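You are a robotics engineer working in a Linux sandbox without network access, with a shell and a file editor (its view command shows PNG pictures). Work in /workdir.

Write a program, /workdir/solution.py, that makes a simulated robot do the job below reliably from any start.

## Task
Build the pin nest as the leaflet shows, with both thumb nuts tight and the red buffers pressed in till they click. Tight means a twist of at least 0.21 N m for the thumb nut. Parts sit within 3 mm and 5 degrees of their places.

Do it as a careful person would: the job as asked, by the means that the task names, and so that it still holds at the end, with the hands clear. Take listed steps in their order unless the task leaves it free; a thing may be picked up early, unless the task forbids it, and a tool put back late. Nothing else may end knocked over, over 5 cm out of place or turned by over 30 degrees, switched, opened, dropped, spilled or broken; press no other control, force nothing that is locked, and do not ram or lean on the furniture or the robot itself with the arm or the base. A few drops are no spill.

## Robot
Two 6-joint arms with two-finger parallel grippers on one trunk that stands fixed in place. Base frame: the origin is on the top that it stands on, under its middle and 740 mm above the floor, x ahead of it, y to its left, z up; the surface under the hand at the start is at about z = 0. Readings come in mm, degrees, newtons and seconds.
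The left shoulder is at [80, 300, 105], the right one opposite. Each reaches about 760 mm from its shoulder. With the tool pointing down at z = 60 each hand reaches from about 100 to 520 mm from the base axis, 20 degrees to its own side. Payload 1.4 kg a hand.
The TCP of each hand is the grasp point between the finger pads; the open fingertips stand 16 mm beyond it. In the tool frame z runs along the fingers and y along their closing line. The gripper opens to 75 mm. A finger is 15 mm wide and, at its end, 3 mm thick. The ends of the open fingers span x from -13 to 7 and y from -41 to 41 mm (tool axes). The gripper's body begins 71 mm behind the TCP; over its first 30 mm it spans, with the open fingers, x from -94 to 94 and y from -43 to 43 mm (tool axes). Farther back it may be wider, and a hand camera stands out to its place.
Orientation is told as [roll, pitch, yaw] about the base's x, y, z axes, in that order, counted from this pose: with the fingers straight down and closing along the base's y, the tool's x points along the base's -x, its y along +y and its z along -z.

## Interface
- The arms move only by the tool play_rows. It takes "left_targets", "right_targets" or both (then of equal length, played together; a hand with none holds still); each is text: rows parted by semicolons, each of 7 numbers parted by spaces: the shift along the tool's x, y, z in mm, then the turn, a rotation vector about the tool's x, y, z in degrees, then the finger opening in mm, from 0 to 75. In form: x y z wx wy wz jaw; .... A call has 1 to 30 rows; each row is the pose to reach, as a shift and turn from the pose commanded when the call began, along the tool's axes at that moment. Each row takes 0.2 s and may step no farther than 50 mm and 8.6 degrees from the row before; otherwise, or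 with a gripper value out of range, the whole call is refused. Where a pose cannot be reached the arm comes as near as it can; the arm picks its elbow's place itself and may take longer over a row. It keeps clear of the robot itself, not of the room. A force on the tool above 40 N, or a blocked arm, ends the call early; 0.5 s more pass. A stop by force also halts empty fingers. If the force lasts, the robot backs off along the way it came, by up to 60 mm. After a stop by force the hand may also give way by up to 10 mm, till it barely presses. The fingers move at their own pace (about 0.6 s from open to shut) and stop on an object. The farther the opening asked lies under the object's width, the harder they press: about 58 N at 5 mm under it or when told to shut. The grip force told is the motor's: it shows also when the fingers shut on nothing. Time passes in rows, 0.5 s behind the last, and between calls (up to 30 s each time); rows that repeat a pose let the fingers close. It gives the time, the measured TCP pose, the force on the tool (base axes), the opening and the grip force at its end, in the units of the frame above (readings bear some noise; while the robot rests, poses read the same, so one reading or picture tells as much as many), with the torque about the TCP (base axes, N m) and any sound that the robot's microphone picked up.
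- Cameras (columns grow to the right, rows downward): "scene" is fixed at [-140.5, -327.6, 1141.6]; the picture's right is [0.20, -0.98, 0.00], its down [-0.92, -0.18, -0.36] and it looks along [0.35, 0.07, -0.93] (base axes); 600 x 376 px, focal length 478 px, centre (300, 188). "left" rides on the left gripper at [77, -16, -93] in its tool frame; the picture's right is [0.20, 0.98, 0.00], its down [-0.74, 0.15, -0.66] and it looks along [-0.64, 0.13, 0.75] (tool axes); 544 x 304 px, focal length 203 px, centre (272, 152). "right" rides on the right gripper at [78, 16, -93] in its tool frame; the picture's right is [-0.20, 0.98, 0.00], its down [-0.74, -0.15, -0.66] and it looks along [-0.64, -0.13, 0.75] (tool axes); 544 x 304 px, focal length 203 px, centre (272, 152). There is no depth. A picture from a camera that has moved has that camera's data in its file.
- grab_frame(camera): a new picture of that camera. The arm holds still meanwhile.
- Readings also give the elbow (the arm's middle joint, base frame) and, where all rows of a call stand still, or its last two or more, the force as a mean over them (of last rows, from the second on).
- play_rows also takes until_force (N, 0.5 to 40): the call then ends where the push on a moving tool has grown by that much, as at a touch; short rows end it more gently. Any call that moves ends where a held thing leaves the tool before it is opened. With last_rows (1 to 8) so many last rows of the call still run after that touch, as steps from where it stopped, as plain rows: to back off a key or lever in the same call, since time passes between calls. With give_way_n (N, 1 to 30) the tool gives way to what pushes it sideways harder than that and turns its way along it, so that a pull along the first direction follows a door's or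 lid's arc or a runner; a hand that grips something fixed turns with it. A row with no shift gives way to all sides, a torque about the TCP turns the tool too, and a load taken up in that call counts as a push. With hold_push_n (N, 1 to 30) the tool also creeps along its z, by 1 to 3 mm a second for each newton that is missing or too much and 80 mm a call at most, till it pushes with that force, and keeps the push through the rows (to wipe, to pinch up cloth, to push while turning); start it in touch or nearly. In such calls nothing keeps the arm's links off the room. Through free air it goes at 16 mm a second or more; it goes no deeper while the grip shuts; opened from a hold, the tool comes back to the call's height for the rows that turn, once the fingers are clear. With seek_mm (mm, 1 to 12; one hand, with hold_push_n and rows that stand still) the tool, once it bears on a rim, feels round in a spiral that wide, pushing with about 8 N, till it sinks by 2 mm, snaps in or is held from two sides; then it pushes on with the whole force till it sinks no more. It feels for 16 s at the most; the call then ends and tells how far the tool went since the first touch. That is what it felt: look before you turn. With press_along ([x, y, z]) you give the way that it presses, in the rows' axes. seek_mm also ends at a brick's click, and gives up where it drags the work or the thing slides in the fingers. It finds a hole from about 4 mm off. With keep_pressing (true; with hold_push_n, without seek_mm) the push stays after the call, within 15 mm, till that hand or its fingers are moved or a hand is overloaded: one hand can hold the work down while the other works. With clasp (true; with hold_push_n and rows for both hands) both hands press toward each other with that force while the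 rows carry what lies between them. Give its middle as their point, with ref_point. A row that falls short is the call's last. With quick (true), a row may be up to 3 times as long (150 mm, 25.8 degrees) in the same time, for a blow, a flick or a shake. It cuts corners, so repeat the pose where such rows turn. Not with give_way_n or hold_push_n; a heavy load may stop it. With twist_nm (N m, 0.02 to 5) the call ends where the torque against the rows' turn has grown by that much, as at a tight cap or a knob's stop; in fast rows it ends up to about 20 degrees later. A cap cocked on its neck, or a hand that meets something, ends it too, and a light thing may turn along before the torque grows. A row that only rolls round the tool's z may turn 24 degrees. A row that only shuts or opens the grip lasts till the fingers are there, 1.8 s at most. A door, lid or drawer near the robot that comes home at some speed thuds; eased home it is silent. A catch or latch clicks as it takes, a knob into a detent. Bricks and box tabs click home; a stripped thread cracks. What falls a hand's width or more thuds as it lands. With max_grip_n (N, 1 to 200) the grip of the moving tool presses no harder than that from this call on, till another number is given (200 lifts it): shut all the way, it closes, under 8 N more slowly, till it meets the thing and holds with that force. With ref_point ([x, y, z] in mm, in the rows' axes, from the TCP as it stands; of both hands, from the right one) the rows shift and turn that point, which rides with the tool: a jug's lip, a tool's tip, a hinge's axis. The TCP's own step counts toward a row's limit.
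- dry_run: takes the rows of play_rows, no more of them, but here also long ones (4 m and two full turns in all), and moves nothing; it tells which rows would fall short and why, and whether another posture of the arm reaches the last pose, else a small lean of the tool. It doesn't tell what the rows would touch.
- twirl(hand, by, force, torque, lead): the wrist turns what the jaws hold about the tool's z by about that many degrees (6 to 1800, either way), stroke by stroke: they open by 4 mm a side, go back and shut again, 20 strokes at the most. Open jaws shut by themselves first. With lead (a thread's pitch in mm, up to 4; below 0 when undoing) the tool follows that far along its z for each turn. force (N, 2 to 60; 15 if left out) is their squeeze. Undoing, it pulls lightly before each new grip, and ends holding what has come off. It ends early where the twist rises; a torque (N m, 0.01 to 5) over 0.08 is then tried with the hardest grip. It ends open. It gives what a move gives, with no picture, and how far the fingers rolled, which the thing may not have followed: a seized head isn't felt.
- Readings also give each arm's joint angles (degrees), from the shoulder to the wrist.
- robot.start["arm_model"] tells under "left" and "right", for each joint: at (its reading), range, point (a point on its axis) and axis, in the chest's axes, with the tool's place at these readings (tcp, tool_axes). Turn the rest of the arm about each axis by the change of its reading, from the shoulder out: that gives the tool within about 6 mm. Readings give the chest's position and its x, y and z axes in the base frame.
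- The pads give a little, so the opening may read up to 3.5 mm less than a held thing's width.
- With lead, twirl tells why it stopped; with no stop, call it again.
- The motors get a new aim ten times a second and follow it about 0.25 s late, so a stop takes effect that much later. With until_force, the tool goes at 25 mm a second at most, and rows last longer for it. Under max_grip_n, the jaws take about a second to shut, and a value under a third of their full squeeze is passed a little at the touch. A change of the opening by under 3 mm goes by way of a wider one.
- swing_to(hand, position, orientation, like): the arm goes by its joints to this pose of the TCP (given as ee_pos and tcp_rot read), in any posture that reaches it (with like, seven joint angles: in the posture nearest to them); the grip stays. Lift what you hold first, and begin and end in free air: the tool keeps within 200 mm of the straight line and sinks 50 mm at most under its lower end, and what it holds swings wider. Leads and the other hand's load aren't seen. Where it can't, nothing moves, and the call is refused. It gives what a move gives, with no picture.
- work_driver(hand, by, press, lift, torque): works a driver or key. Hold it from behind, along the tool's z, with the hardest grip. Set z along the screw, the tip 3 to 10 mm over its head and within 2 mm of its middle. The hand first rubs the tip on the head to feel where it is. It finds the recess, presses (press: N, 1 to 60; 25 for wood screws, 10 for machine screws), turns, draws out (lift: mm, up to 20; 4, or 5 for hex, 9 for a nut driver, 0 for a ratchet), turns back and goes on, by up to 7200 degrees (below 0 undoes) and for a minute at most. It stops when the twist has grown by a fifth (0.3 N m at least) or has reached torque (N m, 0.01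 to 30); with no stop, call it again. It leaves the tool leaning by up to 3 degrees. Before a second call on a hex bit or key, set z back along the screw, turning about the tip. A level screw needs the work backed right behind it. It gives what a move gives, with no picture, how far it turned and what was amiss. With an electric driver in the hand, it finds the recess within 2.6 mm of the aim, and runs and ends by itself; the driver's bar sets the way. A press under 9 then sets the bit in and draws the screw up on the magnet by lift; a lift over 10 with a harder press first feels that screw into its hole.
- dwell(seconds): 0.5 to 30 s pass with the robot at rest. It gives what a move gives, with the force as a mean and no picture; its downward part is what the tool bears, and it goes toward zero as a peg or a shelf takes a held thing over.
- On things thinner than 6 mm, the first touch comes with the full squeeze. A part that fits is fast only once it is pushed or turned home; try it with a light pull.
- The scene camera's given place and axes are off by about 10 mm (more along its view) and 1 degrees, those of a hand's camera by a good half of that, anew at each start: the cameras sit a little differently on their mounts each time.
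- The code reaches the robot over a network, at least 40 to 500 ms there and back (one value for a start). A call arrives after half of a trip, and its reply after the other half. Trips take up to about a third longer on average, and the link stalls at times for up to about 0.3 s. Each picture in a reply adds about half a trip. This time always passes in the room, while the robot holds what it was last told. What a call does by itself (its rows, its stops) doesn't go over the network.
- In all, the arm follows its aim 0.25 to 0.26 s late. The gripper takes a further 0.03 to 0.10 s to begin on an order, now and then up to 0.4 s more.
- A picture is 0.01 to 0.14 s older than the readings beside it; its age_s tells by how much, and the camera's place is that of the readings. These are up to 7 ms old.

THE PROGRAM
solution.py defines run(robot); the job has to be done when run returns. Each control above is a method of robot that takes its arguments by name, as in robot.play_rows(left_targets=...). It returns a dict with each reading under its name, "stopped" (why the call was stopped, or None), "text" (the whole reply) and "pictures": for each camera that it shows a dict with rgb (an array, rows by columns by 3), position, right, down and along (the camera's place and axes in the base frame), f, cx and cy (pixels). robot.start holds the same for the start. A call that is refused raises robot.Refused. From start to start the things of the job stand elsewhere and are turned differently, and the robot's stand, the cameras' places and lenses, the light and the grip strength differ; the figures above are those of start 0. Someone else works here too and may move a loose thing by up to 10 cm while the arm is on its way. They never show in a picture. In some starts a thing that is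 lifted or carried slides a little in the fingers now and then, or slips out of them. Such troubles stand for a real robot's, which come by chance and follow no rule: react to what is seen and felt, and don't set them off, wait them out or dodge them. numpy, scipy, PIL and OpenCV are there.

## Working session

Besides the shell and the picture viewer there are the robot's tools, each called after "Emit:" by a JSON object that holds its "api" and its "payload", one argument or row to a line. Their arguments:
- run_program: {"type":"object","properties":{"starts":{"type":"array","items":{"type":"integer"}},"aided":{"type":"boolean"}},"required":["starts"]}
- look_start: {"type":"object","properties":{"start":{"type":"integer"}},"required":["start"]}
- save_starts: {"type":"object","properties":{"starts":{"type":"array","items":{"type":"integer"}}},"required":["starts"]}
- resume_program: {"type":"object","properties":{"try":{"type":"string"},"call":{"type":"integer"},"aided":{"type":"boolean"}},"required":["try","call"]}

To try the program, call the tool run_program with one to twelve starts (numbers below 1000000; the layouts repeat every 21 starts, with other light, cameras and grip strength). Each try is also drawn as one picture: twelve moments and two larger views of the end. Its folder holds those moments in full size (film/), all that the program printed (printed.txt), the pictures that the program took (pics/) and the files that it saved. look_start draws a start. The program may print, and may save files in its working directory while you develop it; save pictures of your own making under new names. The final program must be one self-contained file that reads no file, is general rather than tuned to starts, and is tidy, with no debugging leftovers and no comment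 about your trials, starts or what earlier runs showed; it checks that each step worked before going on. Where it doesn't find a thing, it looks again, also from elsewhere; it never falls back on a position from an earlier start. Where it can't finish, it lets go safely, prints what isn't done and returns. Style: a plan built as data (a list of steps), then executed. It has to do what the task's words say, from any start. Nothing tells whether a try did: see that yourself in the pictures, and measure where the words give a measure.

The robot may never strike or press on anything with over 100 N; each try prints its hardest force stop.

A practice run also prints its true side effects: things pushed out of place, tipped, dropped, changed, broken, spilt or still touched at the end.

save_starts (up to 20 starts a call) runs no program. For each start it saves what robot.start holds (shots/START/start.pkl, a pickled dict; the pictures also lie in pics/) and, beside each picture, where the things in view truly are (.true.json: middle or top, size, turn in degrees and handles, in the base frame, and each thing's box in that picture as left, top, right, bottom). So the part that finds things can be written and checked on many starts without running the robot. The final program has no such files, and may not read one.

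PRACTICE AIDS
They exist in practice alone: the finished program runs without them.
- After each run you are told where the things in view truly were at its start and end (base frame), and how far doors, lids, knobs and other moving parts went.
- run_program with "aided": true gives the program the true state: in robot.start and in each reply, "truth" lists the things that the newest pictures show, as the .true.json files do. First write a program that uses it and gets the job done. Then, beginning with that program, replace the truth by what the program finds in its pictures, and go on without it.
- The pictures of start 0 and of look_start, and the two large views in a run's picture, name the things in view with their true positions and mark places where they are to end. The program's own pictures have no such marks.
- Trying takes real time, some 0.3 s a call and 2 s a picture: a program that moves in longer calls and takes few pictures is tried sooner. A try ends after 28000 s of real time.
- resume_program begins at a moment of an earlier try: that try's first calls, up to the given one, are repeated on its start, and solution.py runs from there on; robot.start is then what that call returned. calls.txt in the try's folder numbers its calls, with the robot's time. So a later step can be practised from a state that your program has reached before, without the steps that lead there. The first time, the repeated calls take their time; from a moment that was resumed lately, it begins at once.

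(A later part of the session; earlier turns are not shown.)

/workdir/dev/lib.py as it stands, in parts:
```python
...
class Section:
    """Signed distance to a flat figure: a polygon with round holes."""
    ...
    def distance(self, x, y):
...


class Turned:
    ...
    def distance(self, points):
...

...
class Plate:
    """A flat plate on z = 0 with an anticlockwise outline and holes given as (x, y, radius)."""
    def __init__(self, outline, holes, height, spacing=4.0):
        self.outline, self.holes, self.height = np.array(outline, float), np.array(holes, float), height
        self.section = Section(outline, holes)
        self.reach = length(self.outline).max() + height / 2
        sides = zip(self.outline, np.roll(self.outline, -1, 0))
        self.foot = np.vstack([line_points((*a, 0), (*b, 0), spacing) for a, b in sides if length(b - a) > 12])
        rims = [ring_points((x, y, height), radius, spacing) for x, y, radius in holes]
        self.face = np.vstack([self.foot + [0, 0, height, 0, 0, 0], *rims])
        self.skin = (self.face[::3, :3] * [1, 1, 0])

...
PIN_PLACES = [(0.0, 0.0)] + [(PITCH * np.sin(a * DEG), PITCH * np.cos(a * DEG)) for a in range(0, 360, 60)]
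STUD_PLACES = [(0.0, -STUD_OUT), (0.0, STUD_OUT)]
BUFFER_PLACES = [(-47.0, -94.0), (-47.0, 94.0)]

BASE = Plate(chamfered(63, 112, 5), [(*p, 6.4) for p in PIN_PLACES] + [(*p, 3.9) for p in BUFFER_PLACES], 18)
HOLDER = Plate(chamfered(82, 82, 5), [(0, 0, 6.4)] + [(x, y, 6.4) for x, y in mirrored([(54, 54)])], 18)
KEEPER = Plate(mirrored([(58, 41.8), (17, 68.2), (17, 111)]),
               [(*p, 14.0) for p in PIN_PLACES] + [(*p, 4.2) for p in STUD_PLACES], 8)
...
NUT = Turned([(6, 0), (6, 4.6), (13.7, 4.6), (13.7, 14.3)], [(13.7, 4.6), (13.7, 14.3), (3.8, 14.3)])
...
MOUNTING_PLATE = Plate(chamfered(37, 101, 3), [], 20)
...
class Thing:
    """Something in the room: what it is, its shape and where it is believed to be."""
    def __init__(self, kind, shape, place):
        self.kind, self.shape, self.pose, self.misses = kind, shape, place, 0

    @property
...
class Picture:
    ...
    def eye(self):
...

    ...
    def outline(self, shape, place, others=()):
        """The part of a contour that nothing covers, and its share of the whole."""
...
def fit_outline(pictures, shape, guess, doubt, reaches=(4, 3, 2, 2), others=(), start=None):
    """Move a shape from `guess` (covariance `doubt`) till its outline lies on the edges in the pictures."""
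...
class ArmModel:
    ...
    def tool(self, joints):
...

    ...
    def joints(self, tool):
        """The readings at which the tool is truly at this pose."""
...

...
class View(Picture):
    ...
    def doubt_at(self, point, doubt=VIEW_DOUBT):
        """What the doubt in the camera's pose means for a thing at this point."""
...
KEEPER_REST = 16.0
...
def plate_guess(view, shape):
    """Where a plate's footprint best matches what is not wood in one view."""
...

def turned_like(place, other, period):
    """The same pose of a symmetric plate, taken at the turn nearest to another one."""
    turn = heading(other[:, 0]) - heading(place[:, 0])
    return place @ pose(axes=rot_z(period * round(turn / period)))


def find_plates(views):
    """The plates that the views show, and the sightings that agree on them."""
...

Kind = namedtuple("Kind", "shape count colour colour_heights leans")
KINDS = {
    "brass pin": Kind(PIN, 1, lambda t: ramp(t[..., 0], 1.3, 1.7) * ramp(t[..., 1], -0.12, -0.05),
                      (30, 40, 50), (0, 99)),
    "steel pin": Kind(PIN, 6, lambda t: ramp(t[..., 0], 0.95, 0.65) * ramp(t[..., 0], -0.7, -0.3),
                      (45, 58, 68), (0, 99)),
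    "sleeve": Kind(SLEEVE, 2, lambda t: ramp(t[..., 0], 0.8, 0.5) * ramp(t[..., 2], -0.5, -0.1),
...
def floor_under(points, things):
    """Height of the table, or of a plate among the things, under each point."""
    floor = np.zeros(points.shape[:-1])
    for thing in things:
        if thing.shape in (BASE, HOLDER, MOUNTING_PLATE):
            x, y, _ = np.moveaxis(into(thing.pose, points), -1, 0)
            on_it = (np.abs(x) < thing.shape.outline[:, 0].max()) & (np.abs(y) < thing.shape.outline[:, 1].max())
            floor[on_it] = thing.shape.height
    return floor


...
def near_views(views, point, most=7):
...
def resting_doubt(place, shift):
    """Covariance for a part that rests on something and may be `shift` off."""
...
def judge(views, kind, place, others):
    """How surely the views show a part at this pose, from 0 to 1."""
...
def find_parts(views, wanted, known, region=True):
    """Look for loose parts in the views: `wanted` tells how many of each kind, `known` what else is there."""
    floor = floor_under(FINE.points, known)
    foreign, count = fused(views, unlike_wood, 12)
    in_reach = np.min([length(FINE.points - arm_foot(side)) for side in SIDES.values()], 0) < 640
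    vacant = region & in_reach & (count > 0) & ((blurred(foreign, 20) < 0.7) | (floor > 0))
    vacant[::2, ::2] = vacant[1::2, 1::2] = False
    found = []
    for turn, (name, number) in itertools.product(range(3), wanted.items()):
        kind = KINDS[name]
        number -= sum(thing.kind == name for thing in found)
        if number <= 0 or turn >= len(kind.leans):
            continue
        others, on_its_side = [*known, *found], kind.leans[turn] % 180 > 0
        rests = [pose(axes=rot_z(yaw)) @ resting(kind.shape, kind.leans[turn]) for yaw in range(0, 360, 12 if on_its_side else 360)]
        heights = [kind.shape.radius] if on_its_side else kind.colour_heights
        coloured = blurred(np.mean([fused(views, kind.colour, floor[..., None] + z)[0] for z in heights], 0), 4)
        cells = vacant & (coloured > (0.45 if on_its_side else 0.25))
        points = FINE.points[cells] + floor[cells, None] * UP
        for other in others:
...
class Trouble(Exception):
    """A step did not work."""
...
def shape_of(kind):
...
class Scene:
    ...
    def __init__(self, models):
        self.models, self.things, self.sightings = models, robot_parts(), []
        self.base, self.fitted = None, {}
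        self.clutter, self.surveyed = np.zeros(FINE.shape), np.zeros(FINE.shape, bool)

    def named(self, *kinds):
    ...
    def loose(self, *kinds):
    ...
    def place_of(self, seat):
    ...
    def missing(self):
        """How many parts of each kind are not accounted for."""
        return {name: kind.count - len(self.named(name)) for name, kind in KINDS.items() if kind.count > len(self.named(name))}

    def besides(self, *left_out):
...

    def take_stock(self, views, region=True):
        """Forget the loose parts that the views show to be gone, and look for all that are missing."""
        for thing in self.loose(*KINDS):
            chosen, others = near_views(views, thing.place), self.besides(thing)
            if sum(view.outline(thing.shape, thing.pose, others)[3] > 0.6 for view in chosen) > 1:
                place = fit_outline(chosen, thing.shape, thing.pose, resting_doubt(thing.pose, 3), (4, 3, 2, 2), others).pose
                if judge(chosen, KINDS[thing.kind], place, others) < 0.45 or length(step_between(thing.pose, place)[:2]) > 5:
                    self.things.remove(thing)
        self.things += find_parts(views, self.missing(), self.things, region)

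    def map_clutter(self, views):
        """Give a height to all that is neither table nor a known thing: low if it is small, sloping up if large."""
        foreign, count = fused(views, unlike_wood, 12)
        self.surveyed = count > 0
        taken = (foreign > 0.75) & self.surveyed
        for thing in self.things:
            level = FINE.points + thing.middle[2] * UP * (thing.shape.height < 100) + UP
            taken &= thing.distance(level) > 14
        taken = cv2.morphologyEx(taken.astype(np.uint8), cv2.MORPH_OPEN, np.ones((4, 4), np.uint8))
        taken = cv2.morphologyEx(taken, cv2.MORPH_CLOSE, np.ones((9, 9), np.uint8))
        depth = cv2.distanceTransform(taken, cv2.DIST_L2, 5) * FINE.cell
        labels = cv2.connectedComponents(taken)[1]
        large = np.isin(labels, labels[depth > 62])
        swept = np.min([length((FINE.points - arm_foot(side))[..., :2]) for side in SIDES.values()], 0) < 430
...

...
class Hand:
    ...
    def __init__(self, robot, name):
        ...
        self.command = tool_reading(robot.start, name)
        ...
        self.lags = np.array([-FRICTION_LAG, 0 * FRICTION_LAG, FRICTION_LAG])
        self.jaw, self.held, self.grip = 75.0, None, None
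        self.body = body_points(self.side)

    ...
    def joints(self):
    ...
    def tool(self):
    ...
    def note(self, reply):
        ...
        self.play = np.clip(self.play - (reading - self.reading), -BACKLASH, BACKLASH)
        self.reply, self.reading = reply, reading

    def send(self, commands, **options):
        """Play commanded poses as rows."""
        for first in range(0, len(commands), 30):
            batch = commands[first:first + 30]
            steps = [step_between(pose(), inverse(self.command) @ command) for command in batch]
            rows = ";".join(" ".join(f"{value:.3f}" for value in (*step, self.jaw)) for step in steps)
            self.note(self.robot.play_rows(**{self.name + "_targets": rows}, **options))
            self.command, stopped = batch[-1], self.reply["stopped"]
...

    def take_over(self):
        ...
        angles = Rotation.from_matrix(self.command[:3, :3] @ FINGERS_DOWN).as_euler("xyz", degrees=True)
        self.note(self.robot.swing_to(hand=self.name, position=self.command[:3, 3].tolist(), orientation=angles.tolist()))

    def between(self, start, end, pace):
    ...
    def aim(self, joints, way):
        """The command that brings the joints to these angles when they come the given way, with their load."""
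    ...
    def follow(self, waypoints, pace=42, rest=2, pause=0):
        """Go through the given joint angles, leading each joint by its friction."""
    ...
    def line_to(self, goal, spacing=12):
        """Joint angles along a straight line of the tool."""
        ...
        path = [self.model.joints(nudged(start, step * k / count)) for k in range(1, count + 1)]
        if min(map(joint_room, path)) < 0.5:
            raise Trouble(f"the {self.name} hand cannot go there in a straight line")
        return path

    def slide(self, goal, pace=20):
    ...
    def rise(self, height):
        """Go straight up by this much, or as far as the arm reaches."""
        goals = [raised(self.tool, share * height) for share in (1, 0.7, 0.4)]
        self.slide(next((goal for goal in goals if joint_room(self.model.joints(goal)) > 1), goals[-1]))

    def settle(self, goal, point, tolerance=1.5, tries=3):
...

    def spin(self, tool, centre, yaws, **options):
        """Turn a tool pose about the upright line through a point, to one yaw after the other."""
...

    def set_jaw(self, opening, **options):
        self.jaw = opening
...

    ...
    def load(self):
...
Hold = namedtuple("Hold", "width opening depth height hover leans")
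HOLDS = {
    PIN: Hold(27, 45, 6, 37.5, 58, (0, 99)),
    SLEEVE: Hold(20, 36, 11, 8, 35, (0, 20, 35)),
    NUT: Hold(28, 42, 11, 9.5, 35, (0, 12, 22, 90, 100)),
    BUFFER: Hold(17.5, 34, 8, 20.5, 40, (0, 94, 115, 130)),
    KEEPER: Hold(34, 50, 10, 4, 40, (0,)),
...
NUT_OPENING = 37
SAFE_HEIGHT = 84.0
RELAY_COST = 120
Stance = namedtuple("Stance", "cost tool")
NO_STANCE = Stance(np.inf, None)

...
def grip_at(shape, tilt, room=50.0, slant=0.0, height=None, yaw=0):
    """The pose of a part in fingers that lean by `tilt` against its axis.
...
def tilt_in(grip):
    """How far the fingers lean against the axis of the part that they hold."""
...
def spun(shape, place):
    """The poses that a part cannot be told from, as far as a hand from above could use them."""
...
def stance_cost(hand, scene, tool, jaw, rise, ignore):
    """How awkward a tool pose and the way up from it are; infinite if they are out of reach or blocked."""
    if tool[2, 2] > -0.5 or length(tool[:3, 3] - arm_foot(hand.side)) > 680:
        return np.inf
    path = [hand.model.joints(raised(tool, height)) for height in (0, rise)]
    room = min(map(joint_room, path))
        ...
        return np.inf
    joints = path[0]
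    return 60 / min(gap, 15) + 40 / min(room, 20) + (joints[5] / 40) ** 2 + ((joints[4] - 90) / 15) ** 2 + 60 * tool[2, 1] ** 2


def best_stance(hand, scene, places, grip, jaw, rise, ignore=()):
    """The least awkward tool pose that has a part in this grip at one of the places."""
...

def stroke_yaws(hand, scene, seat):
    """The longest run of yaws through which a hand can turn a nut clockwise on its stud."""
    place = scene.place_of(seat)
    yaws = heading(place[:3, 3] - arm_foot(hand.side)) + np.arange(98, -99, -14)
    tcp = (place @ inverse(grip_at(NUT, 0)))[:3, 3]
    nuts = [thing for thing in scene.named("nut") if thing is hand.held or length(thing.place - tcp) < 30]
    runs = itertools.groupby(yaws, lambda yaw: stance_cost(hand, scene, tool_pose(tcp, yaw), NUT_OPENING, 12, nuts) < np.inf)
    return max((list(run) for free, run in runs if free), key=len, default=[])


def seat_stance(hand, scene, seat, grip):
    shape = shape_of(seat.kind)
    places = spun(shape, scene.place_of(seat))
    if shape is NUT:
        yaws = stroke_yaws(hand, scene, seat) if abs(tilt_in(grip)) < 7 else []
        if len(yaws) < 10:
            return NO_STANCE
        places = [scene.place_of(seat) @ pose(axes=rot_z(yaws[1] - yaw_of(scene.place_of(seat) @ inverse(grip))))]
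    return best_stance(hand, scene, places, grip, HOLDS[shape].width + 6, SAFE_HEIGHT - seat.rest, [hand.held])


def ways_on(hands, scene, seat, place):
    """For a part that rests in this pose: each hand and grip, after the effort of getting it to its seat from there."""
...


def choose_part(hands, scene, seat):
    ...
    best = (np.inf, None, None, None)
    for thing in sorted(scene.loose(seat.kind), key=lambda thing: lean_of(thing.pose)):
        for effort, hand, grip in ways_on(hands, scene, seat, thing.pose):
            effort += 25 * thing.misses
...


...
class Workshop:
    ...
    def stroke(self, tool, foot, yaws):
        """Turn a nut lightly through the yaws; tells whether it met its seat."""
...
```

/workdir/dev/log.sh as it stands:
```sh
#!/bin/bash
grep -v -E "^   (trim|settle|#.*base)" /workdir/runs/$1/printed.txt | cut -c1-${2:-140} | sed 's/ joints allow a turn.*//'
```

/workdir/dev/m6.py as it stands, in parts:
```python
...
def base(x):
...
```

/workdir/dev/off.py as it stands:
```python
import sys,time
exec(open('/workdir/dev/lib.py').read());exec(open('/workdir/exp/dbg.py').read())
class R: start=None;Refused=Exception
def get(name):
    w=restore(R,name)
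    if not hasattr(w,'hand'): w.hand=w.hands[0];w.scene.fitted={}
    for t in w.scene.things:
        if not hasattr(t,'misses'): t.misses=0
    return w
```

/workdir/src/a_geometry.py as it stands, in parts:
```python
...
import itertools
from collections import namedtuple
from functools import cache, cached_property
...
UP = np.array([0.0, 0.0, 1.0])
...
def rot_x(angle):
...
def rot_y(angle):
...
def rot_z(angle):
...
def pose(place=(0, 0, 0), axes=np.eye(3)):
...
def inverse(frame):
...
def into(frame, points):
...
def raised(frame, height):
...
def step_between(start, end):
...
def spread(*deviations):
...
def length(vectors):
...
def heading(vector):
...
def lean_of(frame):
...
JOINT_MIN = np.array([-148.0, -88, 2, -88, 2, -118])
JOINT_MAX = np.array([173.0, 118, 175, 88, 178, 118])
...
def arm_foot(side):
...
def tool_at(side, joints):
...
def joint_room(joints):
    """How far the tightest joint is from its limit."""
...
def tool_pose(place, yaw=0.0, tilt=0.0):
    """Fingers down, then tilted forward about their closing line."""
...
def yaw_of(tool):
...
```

```bash
cd /workdir; sed -n 449,462p runs/029_start1/calls.txt | cut -c1-200; sed -n 770,812p runs/029_start1/calls.txt | cut -c1-120; python3 dev/mont.py 1 1 runs/029_start1/t116_seated.jpg; ls -la --time-style=full-iso runs/029_start1/{s11,s12,s14,s16}.pkl runs/029_start1/solution.py
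```

```text
449 761.1 s grab_frame
450 764.6 s play_rows
451 766.0 s play_rows
452 773.4 s play_rows
453 774.4 s play_rows
454 777.7 s play_rows
455 779.3 s play_rows
456 786.7 s play_rows
457 787.5 s play_rows
458 787.6 s grab_frame
459 791.1 s play_rows
460 792.6 s play_rows
461 799.2 s play_rows
462 800.2 s play_rows
770 1419.5 s play_rows
771 1419.5 s grab_frame
772 1421.2 s play_rows
773 1421.3 s grab_frame
774 1422.8 s play_rows
775 1424.0 s play_rows
776 1425.8 s play_rows
777 1426.8 s play_rows
778 1426.8 s grab_frame
779 1434.0 s play_rows
780 1434.1 s grab_frame
781 1435.8 s play_rows
782 1437.4 s play_rows
783 1438.4 s play_rows
784 1440.4 s play_rows
785 1440.4 s grab_frame
786 1443.8 s play_rows
787 1443.9 s grab_frame
788 1445.6 s play_rows
789 1445.7 s grab_frame
790 1447.2 s play_rows
791 1449.0 s play_rows
792 1450.0 s play_rows
793 1450.1 s grab_frame
794 1454.2 s play_rows
795 1454.3 s grab_frame
796 1456.6 s play_rows
797 1458.0 s play_rows
798 1458.1 s grab_frame
799 1459.4 s play_rows
800 1460.5 s play_rows
801 1464.5 s play_rows
802 1464.6 s grab_frame
803 1466.7 s play_rows
804 1469.1 s play_rows
805 1472.1 s play_rows
806 1475.3 s play_rows
807 1476.1 s swing_to
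808 1477.4 s play_rows
809 1479.5 s play_rows
810 1479.5 s grab_frame
-rw-r--r-- 1 agent agent 3356344 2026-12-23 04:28:05.372596175 +0000 runs/029_start1/s11.pkl
-rw-r--r-- 1 agent agent 3356348 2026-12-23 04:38:23.068618751 +0000 runs/029_start1/s12.pkl
-rw-r--r-- 1 agent agent 3356357 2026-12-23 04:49:54.804644034 +0000 runs/029_start1/s14.pkl
-rw-r--r-- 1 agent agent 3356475 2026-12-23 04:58:28.730418508 +0000 runs/029_start1/s16.pkl
-rw-r--r-- 1 agent agent   94088 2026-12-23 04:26:44.816010490 +0000 runs/029_start1/solution.py
```

View /workdir/v/a.png

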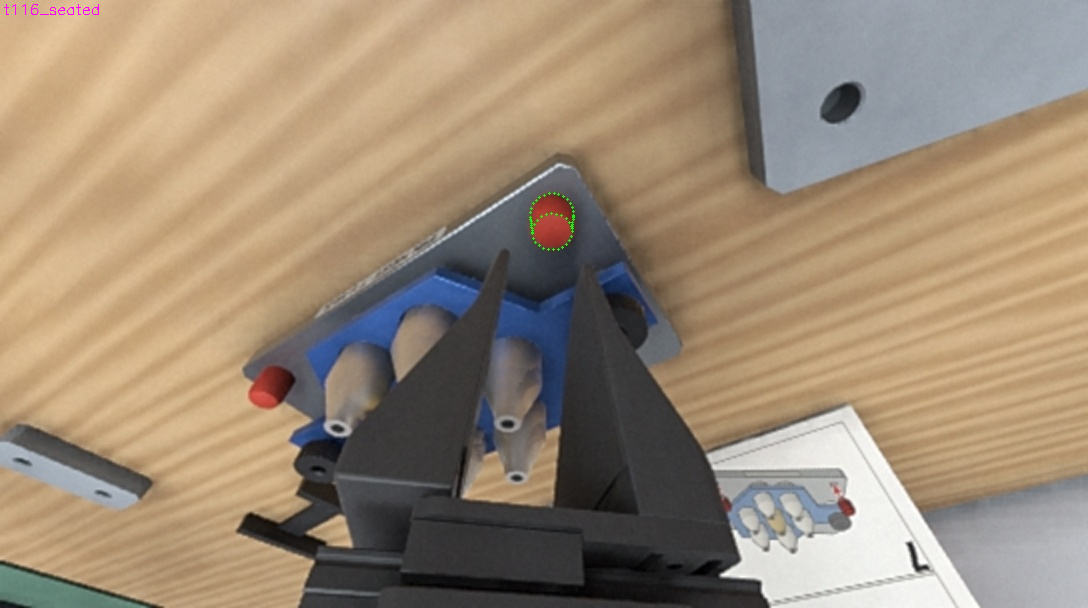

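View /workdir/runs/029_start1/film.png

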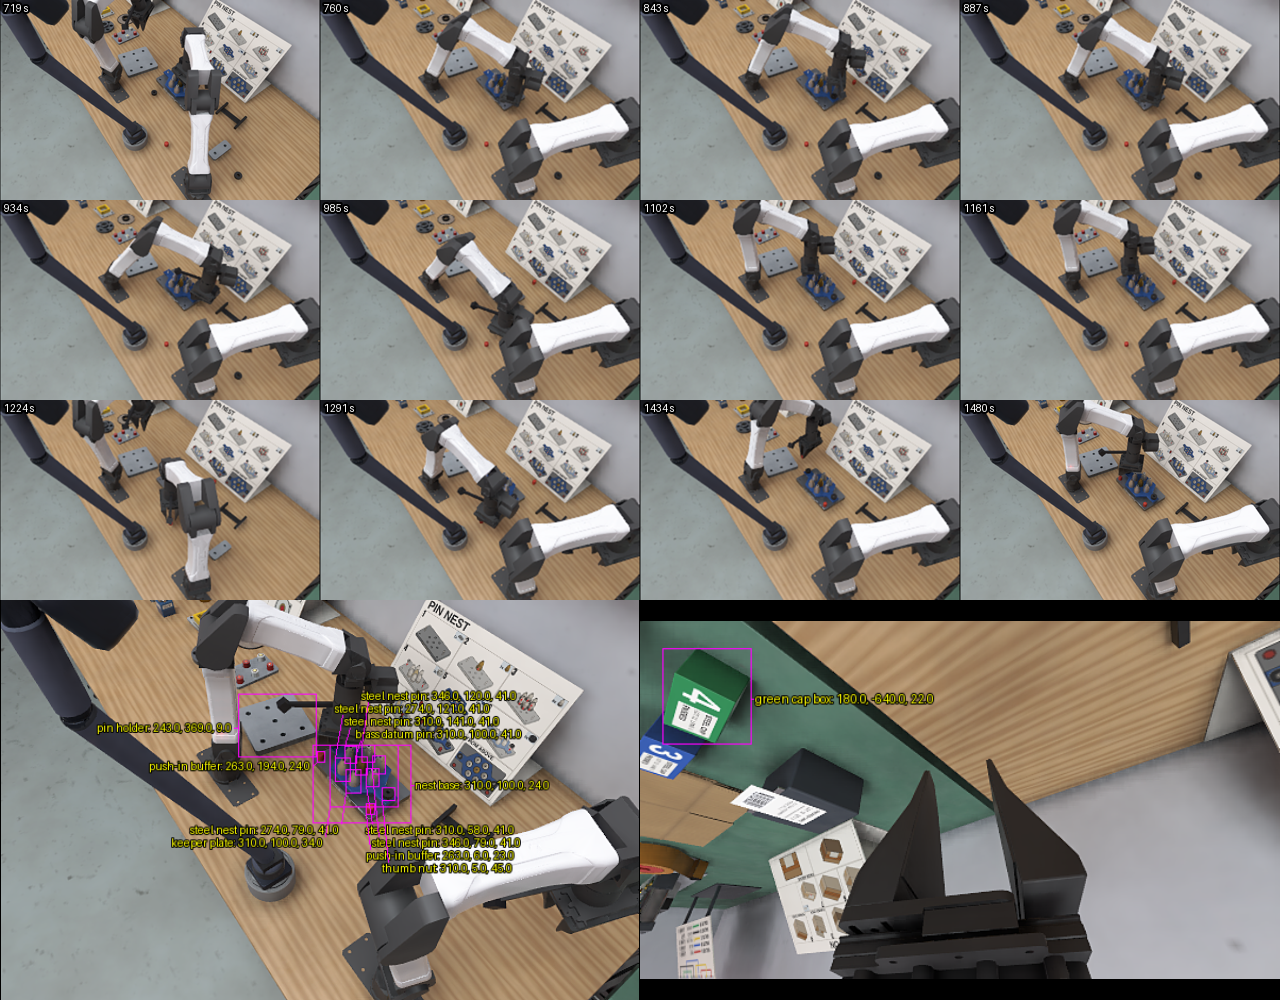

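```bash
cd /workdir; ls runs; for r in runs/021_start5 runs/02*start16; do echo $r; dev/log.sh $(basename $r) 170 | grep -E "^==|TROUBLE|chose|searched|swept|relay|swung" ; done
```

```text
003_start7
004_start7
005_start16
005_start5
006_start21
006_start22
006_start23
006_start24
007_start16
008_start16
009_start16
010_start16
011_start16
012_start16
013_start16
014_start16
015_start16
015_start5
016_start5
017_start1
017_start2
018_start1
019_start1
020_start1
021_start1
021_start5
022_start5
023_start1
024_start1
025_start1
026_start1
027_start1
028_start1
029_start1
runs/021_start5
== brass pin try 0 t 94.0 call 52
   chose 17.875846826530918 left [291.06 349.23  35.63] lean 0.34763708421966927 tilt 10.0
== steel pin 1 try 0 t 156.8 call 76
   chose 17.06000556054512 right [119.69 -31.76  36.48] lean 0.18342415794738326 tilt 5.267393746215009e-17
== steel pin 2 try 0 t 198.6 call 96
   chose 19.452747131882113 right [ 373.55 -140.78   35.33] lean 0.29544081887092183 tilt 10.0
TROUBLE stopped in row 8 (right hand): the held thing left the tool; the commanded pose is now the measured one
== steel pin 2 try 1 t 220.6 call 106
   searched [341.51 -92.96 160.79] 3 missing {}
   chose 21.240184337958084 left [370.46 133.6   35.11] lean 0.213952348203248 tilt 10.0
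TROUBLE stopped in row 8 (left hand): the held thing left the tool; the commanded pose is now the measured one
== steel pin 2 try 2 t 261.1 call 127
   searched [359.77  87.63 151.78] 3 missing {}
   chose 20.98729613399083 right [264.39  97.44  33.34] lean 0.35229827794739954 tilt 10.0
== steel pin 3 try 0 t 329.9 call 165
   chose 20.621901787109888 left [385.01 132.09  32.39] lean 0.4351329120671703 tilt 9.999999999999998
TROUBLE the steel pin is not in the fingers as it was
== steel pin 3 try 1 t 384.1 call 197
   relay 0 26.429612156142607 [427.45 299.53  43.58]
   searched [287.63 -64.77  67.22] 3 missing {}
   chose 20.448299624389925 left [431.1  298.27  34.93] lean 0.11207176905187019 tilt 10.000000000000002
TROUBLE the fingers missed the steel pin
== steel pin 3 try 2 t 448.1 call 227
   searched [438.84 297.79  32.52] 3 missing {}
   chose 22.39829262821624 left [392.39   6.42  31.46] lean 0.3131525182414336 tilt 10.0
== steel pin 4 try 0 t 516.3 call 265
   chose 32.32715219309477 left [ 86.9  177.89  36.09] lean 0.12304896384711252 tilt 10.0
TROUBLE the fingers missed the steel pin
== steel pin 4 try 1 t 539.9 call 277
TROUBLE the left hand cannot go there in a straight line
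== steel pin 4 try 2 t 541.4 call 278
TROUBLE the left hand cannot go there in a straight line
== steel pin 4 try 3 t 542.4 call 279
TROUBLE the left hand cannot go there in a straight line
runs/02*start16grep: /workdir/runs/02*start16/printed.txt: No such file or directory
```

```bash
cd /workdir; cat dev/p2.py; ls shots | head -50
```

```text
exec(open('/workdir/dev/off.py').read())
for name in sys.argv[1:]:
  w=get(name);sc=w.scene;print('####',name)
  for step in PLAN:
    t0=time.time();seat=step.seat;print('==',step.name)
    try:
      for k in range(4):
        hand,thing,tool=choose_part(w.hands,sc,seat);hand.held=thing;hand.grip=inverse(tool)@thing.pose;hand.reading=hand.model.joints(tool);hand.play*=0
        if thing.shape is PIN and abs(tilt_in(hand.grip))>48:
            print('   swing',choose_swing(hand,sc,-18 if tilt_in(hand.grip)>0 else 35)[:3,3]);hand.grip=grip_at(PIN,10,height=47)
        st=seat_stance(hand,sc,seat,hand.grip)
        if st.tool is not None: break
        thing.pose=choose_relay(hand,w.hands,sc,seat)@hand.grip;hand.held=None
      print('   seat',round(st.cost,1),'time %.1f'%(time.time()-t0))
    except Trouble as e: print('TROUBLE',e)
    thing.pose=sc.base.pose@pose((*seat.spot,seat.rest));sc.fitted[seat]=thing;hand.held=None
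0
1
10
11
12
13
14
15
16
17
18
19
2
20
3
4
5
6
7
8
9
```

```bash
cd /workdir; python3 -c "
import pickle
s=pickle.load(open('shots/1/start.pkl','rb'));print([k for k in s]);print(s['left_joint angles'] if 'left_joint angles' in s else None)"; cp -r src /workdir/dev/src_029
python3 - <<'EOF'
def sub(f,a,b,n=1):
    s=open(f).read(); assert s.count(a)>=1,(f,a); open(f,'w').write(s.replace(a,b) if n==0 else s.replace(a,b,n))
# shapes: seats
sub('src/b_shapes.py','''BASE = Plate(''','''# Where a part goes on the base: the heights at which its foot meets its hole or stud, is surely caught by it, and rests.
Seat = namedtuple("Seat", "kind spot entry caught rest")
PIN_SEATS = [Seat("steel pin" if any(spot) else "brass pin", spot, 18, 15.5, 6) for spot in PIN_PLACES]
SLEEVE_SEATS = [Seat("sleeve", spot, 48, 45.5, 18) for spot in STUD_PLACES]
KEEPER_SEAT = Seat("keeper", (0.0, 0.0), 62, 34, 30)
NUT_SEATS = [Seat("nut", spot, 48, 46.8, 38) for spot in STUD_PLACES]
BUFFER_SEATS = [Seat("buffer", spot, 18, 15.5, 8) for spot in BUFFER_PLACES]
SEATS = [*PIN_SEATS, *SLEEVE_SEATS, KEEPER_SEAT, *NUT_SEATS, *BUFFER_SEATS]

BASE = Plate(''')
sub('src/b_shapes.py','''        self.kind, self.shape, self.pose, self.misses = kind, shape, place, 0
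''','''        self.kind, self.shape, self.pose = kind, shape, place
        self.misses, self.fastened = 0, False
''')
# hand
sub('src/g_hand.py','''        self.jaw, self.held, self.grip = 75.0, None, None
''','''        self.jaw, self.held, self.grip, self.heard = 75.0, None, None, ""
''')
sub('src/g_hand.py','''        self.reply, self.reading = reply, reading
''','''        self.reply, self.reading = reply, reading
        self.heard += reply["text"].partition("heard:")[2]

    def call(self, control, **arguments):
        try:
            self.note(getattr(self.robot, control)(**arguments))
        except self.robot.Refused as refusal:
            raise Trouble(f"the robot refused a move: {refusal}") from refusal
''')
sub('src/g_hand.py','''self.note(self.robot.play_rows(**{self.name + "_targets": rows}, **options))''','''self.call("play_rows", **{self.name + "_targets": rows}, **options)''')
sub('src/g_hand.py','''        self.note(self.robot.swing_to(hand=self.name, position=self.command[:3, 3].tolist(), orientation=angles.tolist()))
''','''        self.call("swing_to", hand=self.name, position=self.command[:3, 3].tolist(), orientation=angles.tolist(),
                  like=list(self.reply[self.name + "_joint angles"]))
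''')
sub('src/g_hand.py','''        if min(map(joint_room, path)) < 0.5:
            raise Trouble(f"the {self.name} hand cannot go there in a straight line")
        return path
''','''        if min(map(joint_room, path)) < -3:
            raise Trouble(f"the {self.name} hand cannot go there in a straight line")
        return list(np.clip(path, JOINT_MIN + 1, JOINT_MAX - 1))
''')
sub('src/g_hand.py','''        goals = [raised(self.tool, share * height) for share in (1, 0.7, 0.4)]
        self.slide(next((goal for goal in goals if joint_room(self.model.joints(goal)) > 1), goals[-1]))
''','''        goals = [raised(self.tool, share * height) for share in (1, 0.7, 0.4, 0.2)]
        goal = next((goal for goal in goals if joint_room(self.model.joints(goal)) > -1), None)
        self.follow([self.joints - [0, height / 7, 0, 0, 0, 0]] if goal is None else self.line_to(goal), 20)
''')
s=open('src/g_hand.py').read()
a=s.index('    def spin(');b=s.index('    def set_jaw(')
s=s[:a]+'''    def yaw_about(self, centre):
        """The tool's yaw, counted from the direction in which a point lies from the arm."""
        return (yaw_of(self.tool) - heading(centre - arm_foot(self.side)) + 180) % 360 - 180

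    def spin(self, tool, centre, yaw, pace, jaw, **options):
        """Set the jaws, then turn a tool pose about the upright line through a point, from the present yaw to this one."""
        start, ahead = self.yaw_about(centre), heading(centre - arm_foot(self.side)) - yaw_of(tool)
        turns = ahead + np.linspace(start, yaw, int(abs(yaw - start) / pace) + 2)[1:]
        path = [self.model.joints(pose(centre, rot_z(turn)) @ pose(-centre) @ tool) for turn in turns]
        if min(map(joint_room, path)) < 0:
            raise Trouble(f"the {self.name} hand cannot turn so far")
        aims = [tool_at(self.side, self.aim(end, end - before)) for before, end in zip([self.joints, *path], path)]
        first = [self.command] * (jaw != self.jaw)
        self.jaw = jaw
        self.send([*first, *aims, aims[-1]], quick=True, **options)

'''+s[b:]
open('src/g_hand.py','w').write(s)
# planning
sub('src/h_planning.py','BUFFER: Hold(17.5, 34, 8, 20.5, 40','BUFFER: Hold(17.5, 34, 9, 22, 40')
s=open('src/h_planning.py').read()
a=s.index('def stroke_yaws(');b=s.index('def ways_on(')
s=s[:a]+'''def stroke_yaws(hand, scene, seat):
    """The longest run of yaws, counted from the stud's direction, through which a hand can turn a nut clockwise."""
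    tcp = (scene.place_of(seat) @ inverse(grip_at(NUT, 0)))[:3, 3]
    bearing, ignore = heading(tcp - arm_foot(hand.side)), [hand.held, scene.fitted.get(seat)]
    runs = itertools.groupby(range(98, -99, -14),
                             lambda yaw: stance_cost(hand, scene, tool_pose(tcp, bearing + yaw), NUT_OPENING, 12, ignore) < np.inf)
    return max((list(run) for free, run in runs if free), key=len, default=[])


def seat_stance(hand, scene, seat, grip):
    """The tool pose that has a part in this grip in its seat; for a nut, it is the one that begins a stroke."""
    shape, place = shape_of(seat.kind), scene.place_of(seat)
    places = spun(shape, place)
    if shape is NUT:
        yaws = stroke_yaws(hand, scene, seat) if abs(tilt_in(grip)) < 8 else []
        ahead = heading(place[:3, 3] - arm_foot(hand.side)) - yaw_of(place @ inverse(grip))
        places = [place @ pose(axes=rot_z(ahead + yaws[1 + scene.setbacks % 3]))] if len(yaws) > 9 else []
    return best_stance(hand, scene, places, grip, HOLDS[shape].width + 6, SAFE_HEIGHT - seat.rest, [hand.held, scene.fitted.get(seat)])


'''+s[b:]
open('src/h_planning.py','w').write(s)
sub('src/h_planning.py','''    joints = path[0]
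    return 60 / min(gap, 15) + 40 / min(room, 20) + (joints[5] / 40) ** 2 + ((joints[4] - 90) / 15) ** 2 + 60 * tool[2, 1] ** 2
''','''    sway, roll = path[0][4] - 90, path[0][5] - FAVOURED_ROLLS[scene.setbacks % len(FAVOURED_ROLLS)]
    return 60 / min(gap, 15) + 40 / min(room, 20) + (roll / 40) ** 2 + (sway / 15) ** 2 + 60 * tool[2, 1] ** 2
''')
sub('src/h_planning.py','''RELAY_COST = 120
''','''RELAY_COST = 120
FAVOURED_ROLLS = (0, 50, -50, 85, -85)
''')
sub('src/h_planning.py','''    """How awkward a tool pose and the way up from it are; infinite if they are out of reach or blocked."""''','''    """How awkward a tool pose and the way up from it are; infinite if they are out of reach or blocked.

    After each setback another roll of the wrist is favoured, so that the same thing is not tried twice.
    """''')
sub('src/h_planning.py','''    for thing in sorted(scene.loose(seat.kind), key=lambda thing: lean_of(thing.pose)):
''','''    parts = scene.loose(seat.kind)
    in_the_way = [thing for thing in parts if scene.base.distance(thing.middle * [1, 1, 0] + 9 * UP) < 5]
    for thing in sorted(in_the_way or parts, key=lambda thing: lean_of(thing.pose)):
''')
# finding: keeper
sub('src/e_finding.py','''def turned_like(place''','''def find_keeper(views, others):
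    """Look for the keeper wherever it has come to lie, level or not."""
    guesses = sorted(((*plate_guess(view, KEEPER), view) for view in views), key=lambda guess: -guess[0])[:3]
    tips = [np.eye(3), rot_x(11), rot_x(-11), rot_y(16), rot_y(-16)]
    fits = []
    for (match, guess, view), height, tip in itertools.product(guesses, (2, 18, 36, 58), tips):
        if match > 0.3:
            place = view.eye + (guess[:3, 3] - view.eye) * (view.eye[2] - height) / (view.eye[2] - KEEPER_REST)
            start = pose(place, guess[:3, :3] @ tip)
            fits.append(fit_outline([view], KEEPER, start, spread(10, 10, 10, 8, 8, 5), (10, 8, 6, 4, 3, 2, 2), others))
    best = max(fits, key=lambda fit: fit.score * min(fit.seen, 0.5), default=None)
    if best is None or best.score < 0.55:
        return []
    place = fit_outline(near_views(views, best.pose[:3, 3], 4), KEEPER, best.pose, spread(4, 4, 4, 3, 3, 2), others=others).pose
    return [Thing("keeper", KEEPER, place)]


def turned_like(place''')
sub('src/e_finding.py','''        if thing.shape in (BASE, HOLDER, MOUNTING_PLATE):
            x, y, _ = np.moveaxis(into(thing.pose, points), -1, 0)
            on_it = (np.abs(x) < thing.shape.outline[:, 0].max()) & (np.abs(y) < thing.shape.outline[:, 1].max())
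            floor[on_it] = thing.shape.height
''','''        if thing.shape in (BASE, HOLDER, MOUNTING_PLATE, KEEPER):
            x, y, _ = np.moveaxis(into(thing.pose, points), -1, 0)
            on_it = thing.shape.footprint.distance(x, y) < 0
            floor[on_it] = np.maximum(floor[on_it], thing.place[2] + thing.shape.height)
''')
sub('src/b_shapes.py','''        self.section = Section(outline, holes)
''','''        self.section, self.footprint = Section(outline, holes), Section(outline)
''')
sub('src/h_planning.py','''scene.base.distance(thing.middle * [1, 1, 0] + 9 * UP) < 5]''','''BASE.footprint.distance(*into(scene.base.pose, thing.middle)[:2]) < 5]''')
# scene
sub('src/f_scene.py','''        self.base, self.fitted = None, {}
''','''        self.base, self.fitted, self.setbacks = None, {}, 0
''')
sub('src/f_scene.py','''        return {name: kind.count - len(self.named(name)) for name, kind in KINDS.items() if kind.count > len(self.named(name))}
''','''        return Counter(seat.kind for seat in SEATS) - Counter(thing.kind for thing in self.things)
''')
sub('src/a_geometry.py','from collections import namedtuple','from collections import Counter, namedtuple')
s=open('src/f_scene.py').read()
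a=s.index('    def take_stock(');b=s.index('    def map_clutter(')
s=s[:a]+'''    def has_gone(self, thing, views):
        """Whether the views show that a thing is not where it was."""
        chosen, others = near_views(views, thing.place), self.besides(thing)
        chosen = [view for view in chosen if view.outline(thing.shape, thing.pose, others)[3] > 0.45]
        if len(chosen) < 2:
            return False
        fit = fit_outline(chosen, thing.shape, thing.pose, resting_doubt(thing.pose, 3), others=others)
        if thing.kind in KINDS:
            sureness = judge(chosen, KINDS[thing.kind], fit.pose, others)
        else:
            sureness = max(fit_outline([view], thing.shape, fit.pose, view.doubt_at(thing.place), (3, 2, 2), others).score for view in chosen)
        print("   check", thing.kind, thing.middle, len(chosen), "%.2f" % sureness, step_between(thing.pose, fit.pose)[:3])  #D
        return sureness < 0.45 or length(step_between(thing.pose, fit.pose)[:2]) > 6

    def follow_base(self, views):
        """If the base has been pushed, take note of that for all that is on it."""
        found = find_plates(views)[0].get("base") if self.has_gone(self.base, views) else None
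        if found and length(found.place - self.base.place) < 130:
            move = turned_like(found.pose, self.base.pose, 180) @ inverse(self.base.pose)
            for thing in (self.base, *self.named("stud"), *self.fitted.values()):
                thing.pose = move @ thing.pose

    def find_in_seats(self, views):
        """Look for missing parts in the holes and on the studs, where they may have fallen."""
        for seat, name in itertools.product(SEATS, KINDS):
            if name in self.missing() and shape_of(name) is shape_of(seat.kind) and seat not in self.fitted:
                place = raised(self.place_of(seat), 7.5 * (name == "nut"))
                if judge(near_views(views, place[:3, 3]), KINDS[name], place, self.things) > 0.6:
                    self.things.append(Thing(name, shape_of(name), place))

    def note_seated(self):
        """Count the loose parts that sit in a seat of their kind as fitted."""
        for seat in SEATS:
            for thing in self.loose(seat.kind):
                offset = into(self.place_of(seat), thing.place)
                slack = 10 if thing.shape is NUT else 2.8
                if seat not in self.fitted and length(offset[:2]) < 2.5 and abs(offset[2]) < slack and lean_of(thing.pose) < 2.5:
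                    self.fitted[seat] = thing

    def take_stock(self, views, region=True):
        """Forget the loose parts that the views show to be gone, and look for all that are missing."""
        for thing in self.loose(*KINDS, "keeper"):
            if self.has_gone(thing, views):
                self.things.remove(thing)
        if "keeper" in self.missing():
            self.things += find_keeper(views, self.things)
        self.find_in_seats(views)
        self.things += find_parts(views, self.missing(), self.things, region)
        self.note_seated()

'''+s[b:]
open('src/f_scene.py','w').write(s)
sub('src/e_finding.py','''    for turn, (name, number) in itertools.product(range(3), wanted.items()):
        kind = KINDS[name]
        number -= sum(thing.kind == name for thing in found)
''','''    for turn, (name, kind) in itertools.product(range(3), KINDS.items()):
        number = wanted[name] - sum(thing.kind == name for thing in found)
''')
s=open('src/e_finding.py').read()
s=s.replace('"shape count colour','"shape colour')
for k,n in (('PIN',1),('PIN',6),('SLEEVE',2),('NUT',2),('BUFFER',2)): s=s.replace('Kind(%s, %d, '%(k,n),'Kind(%s, '%k)
open('src/e_finding.py','w').write(s)
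EOF
grep -n "count" src/e_finding.py | head; grep -rn "\.count\b" dev/*.py | grep -v lib.py | head
```

```text
['stopped', 'text', 'time', 'left_ee_pos', 'left_tcp_rot', 'left_force', 'left_ft_torque', 'left_gripper_width', 'left_gripper_force', 'left_joint angles', 'left_elbow', 'right_ee_pos', 'right_tcp_rot', 'right_force', 'right_ft_torque', 'right_gripper_width', 'right_gripper_force', 'right_joint angles', 'right_elbow', 'chest position', 'chest axes', 'pictures', 'arm_model']
[0.5, 25.2, 0.0, 76.2, 79.4, 89.5, 0.8]
165:    total, count = np.zeros(FINE.shape), np.zeros(FINE.shape)
169:        count[window] += shown
170:    return total / np.maximum(count, 1), count
247:    foreign, count = fused(views, unlike_wood, 12)
249:    vacant = region & in_reach & (count > 0) & ((blurred(foreign, 20) < 0.7) | (floor > 0))
dev/m8.py:7:    F=find_parts(views,{k:v.count for k,v in KINDS.items()},known);print(run,len(F),time.time()-t)
```

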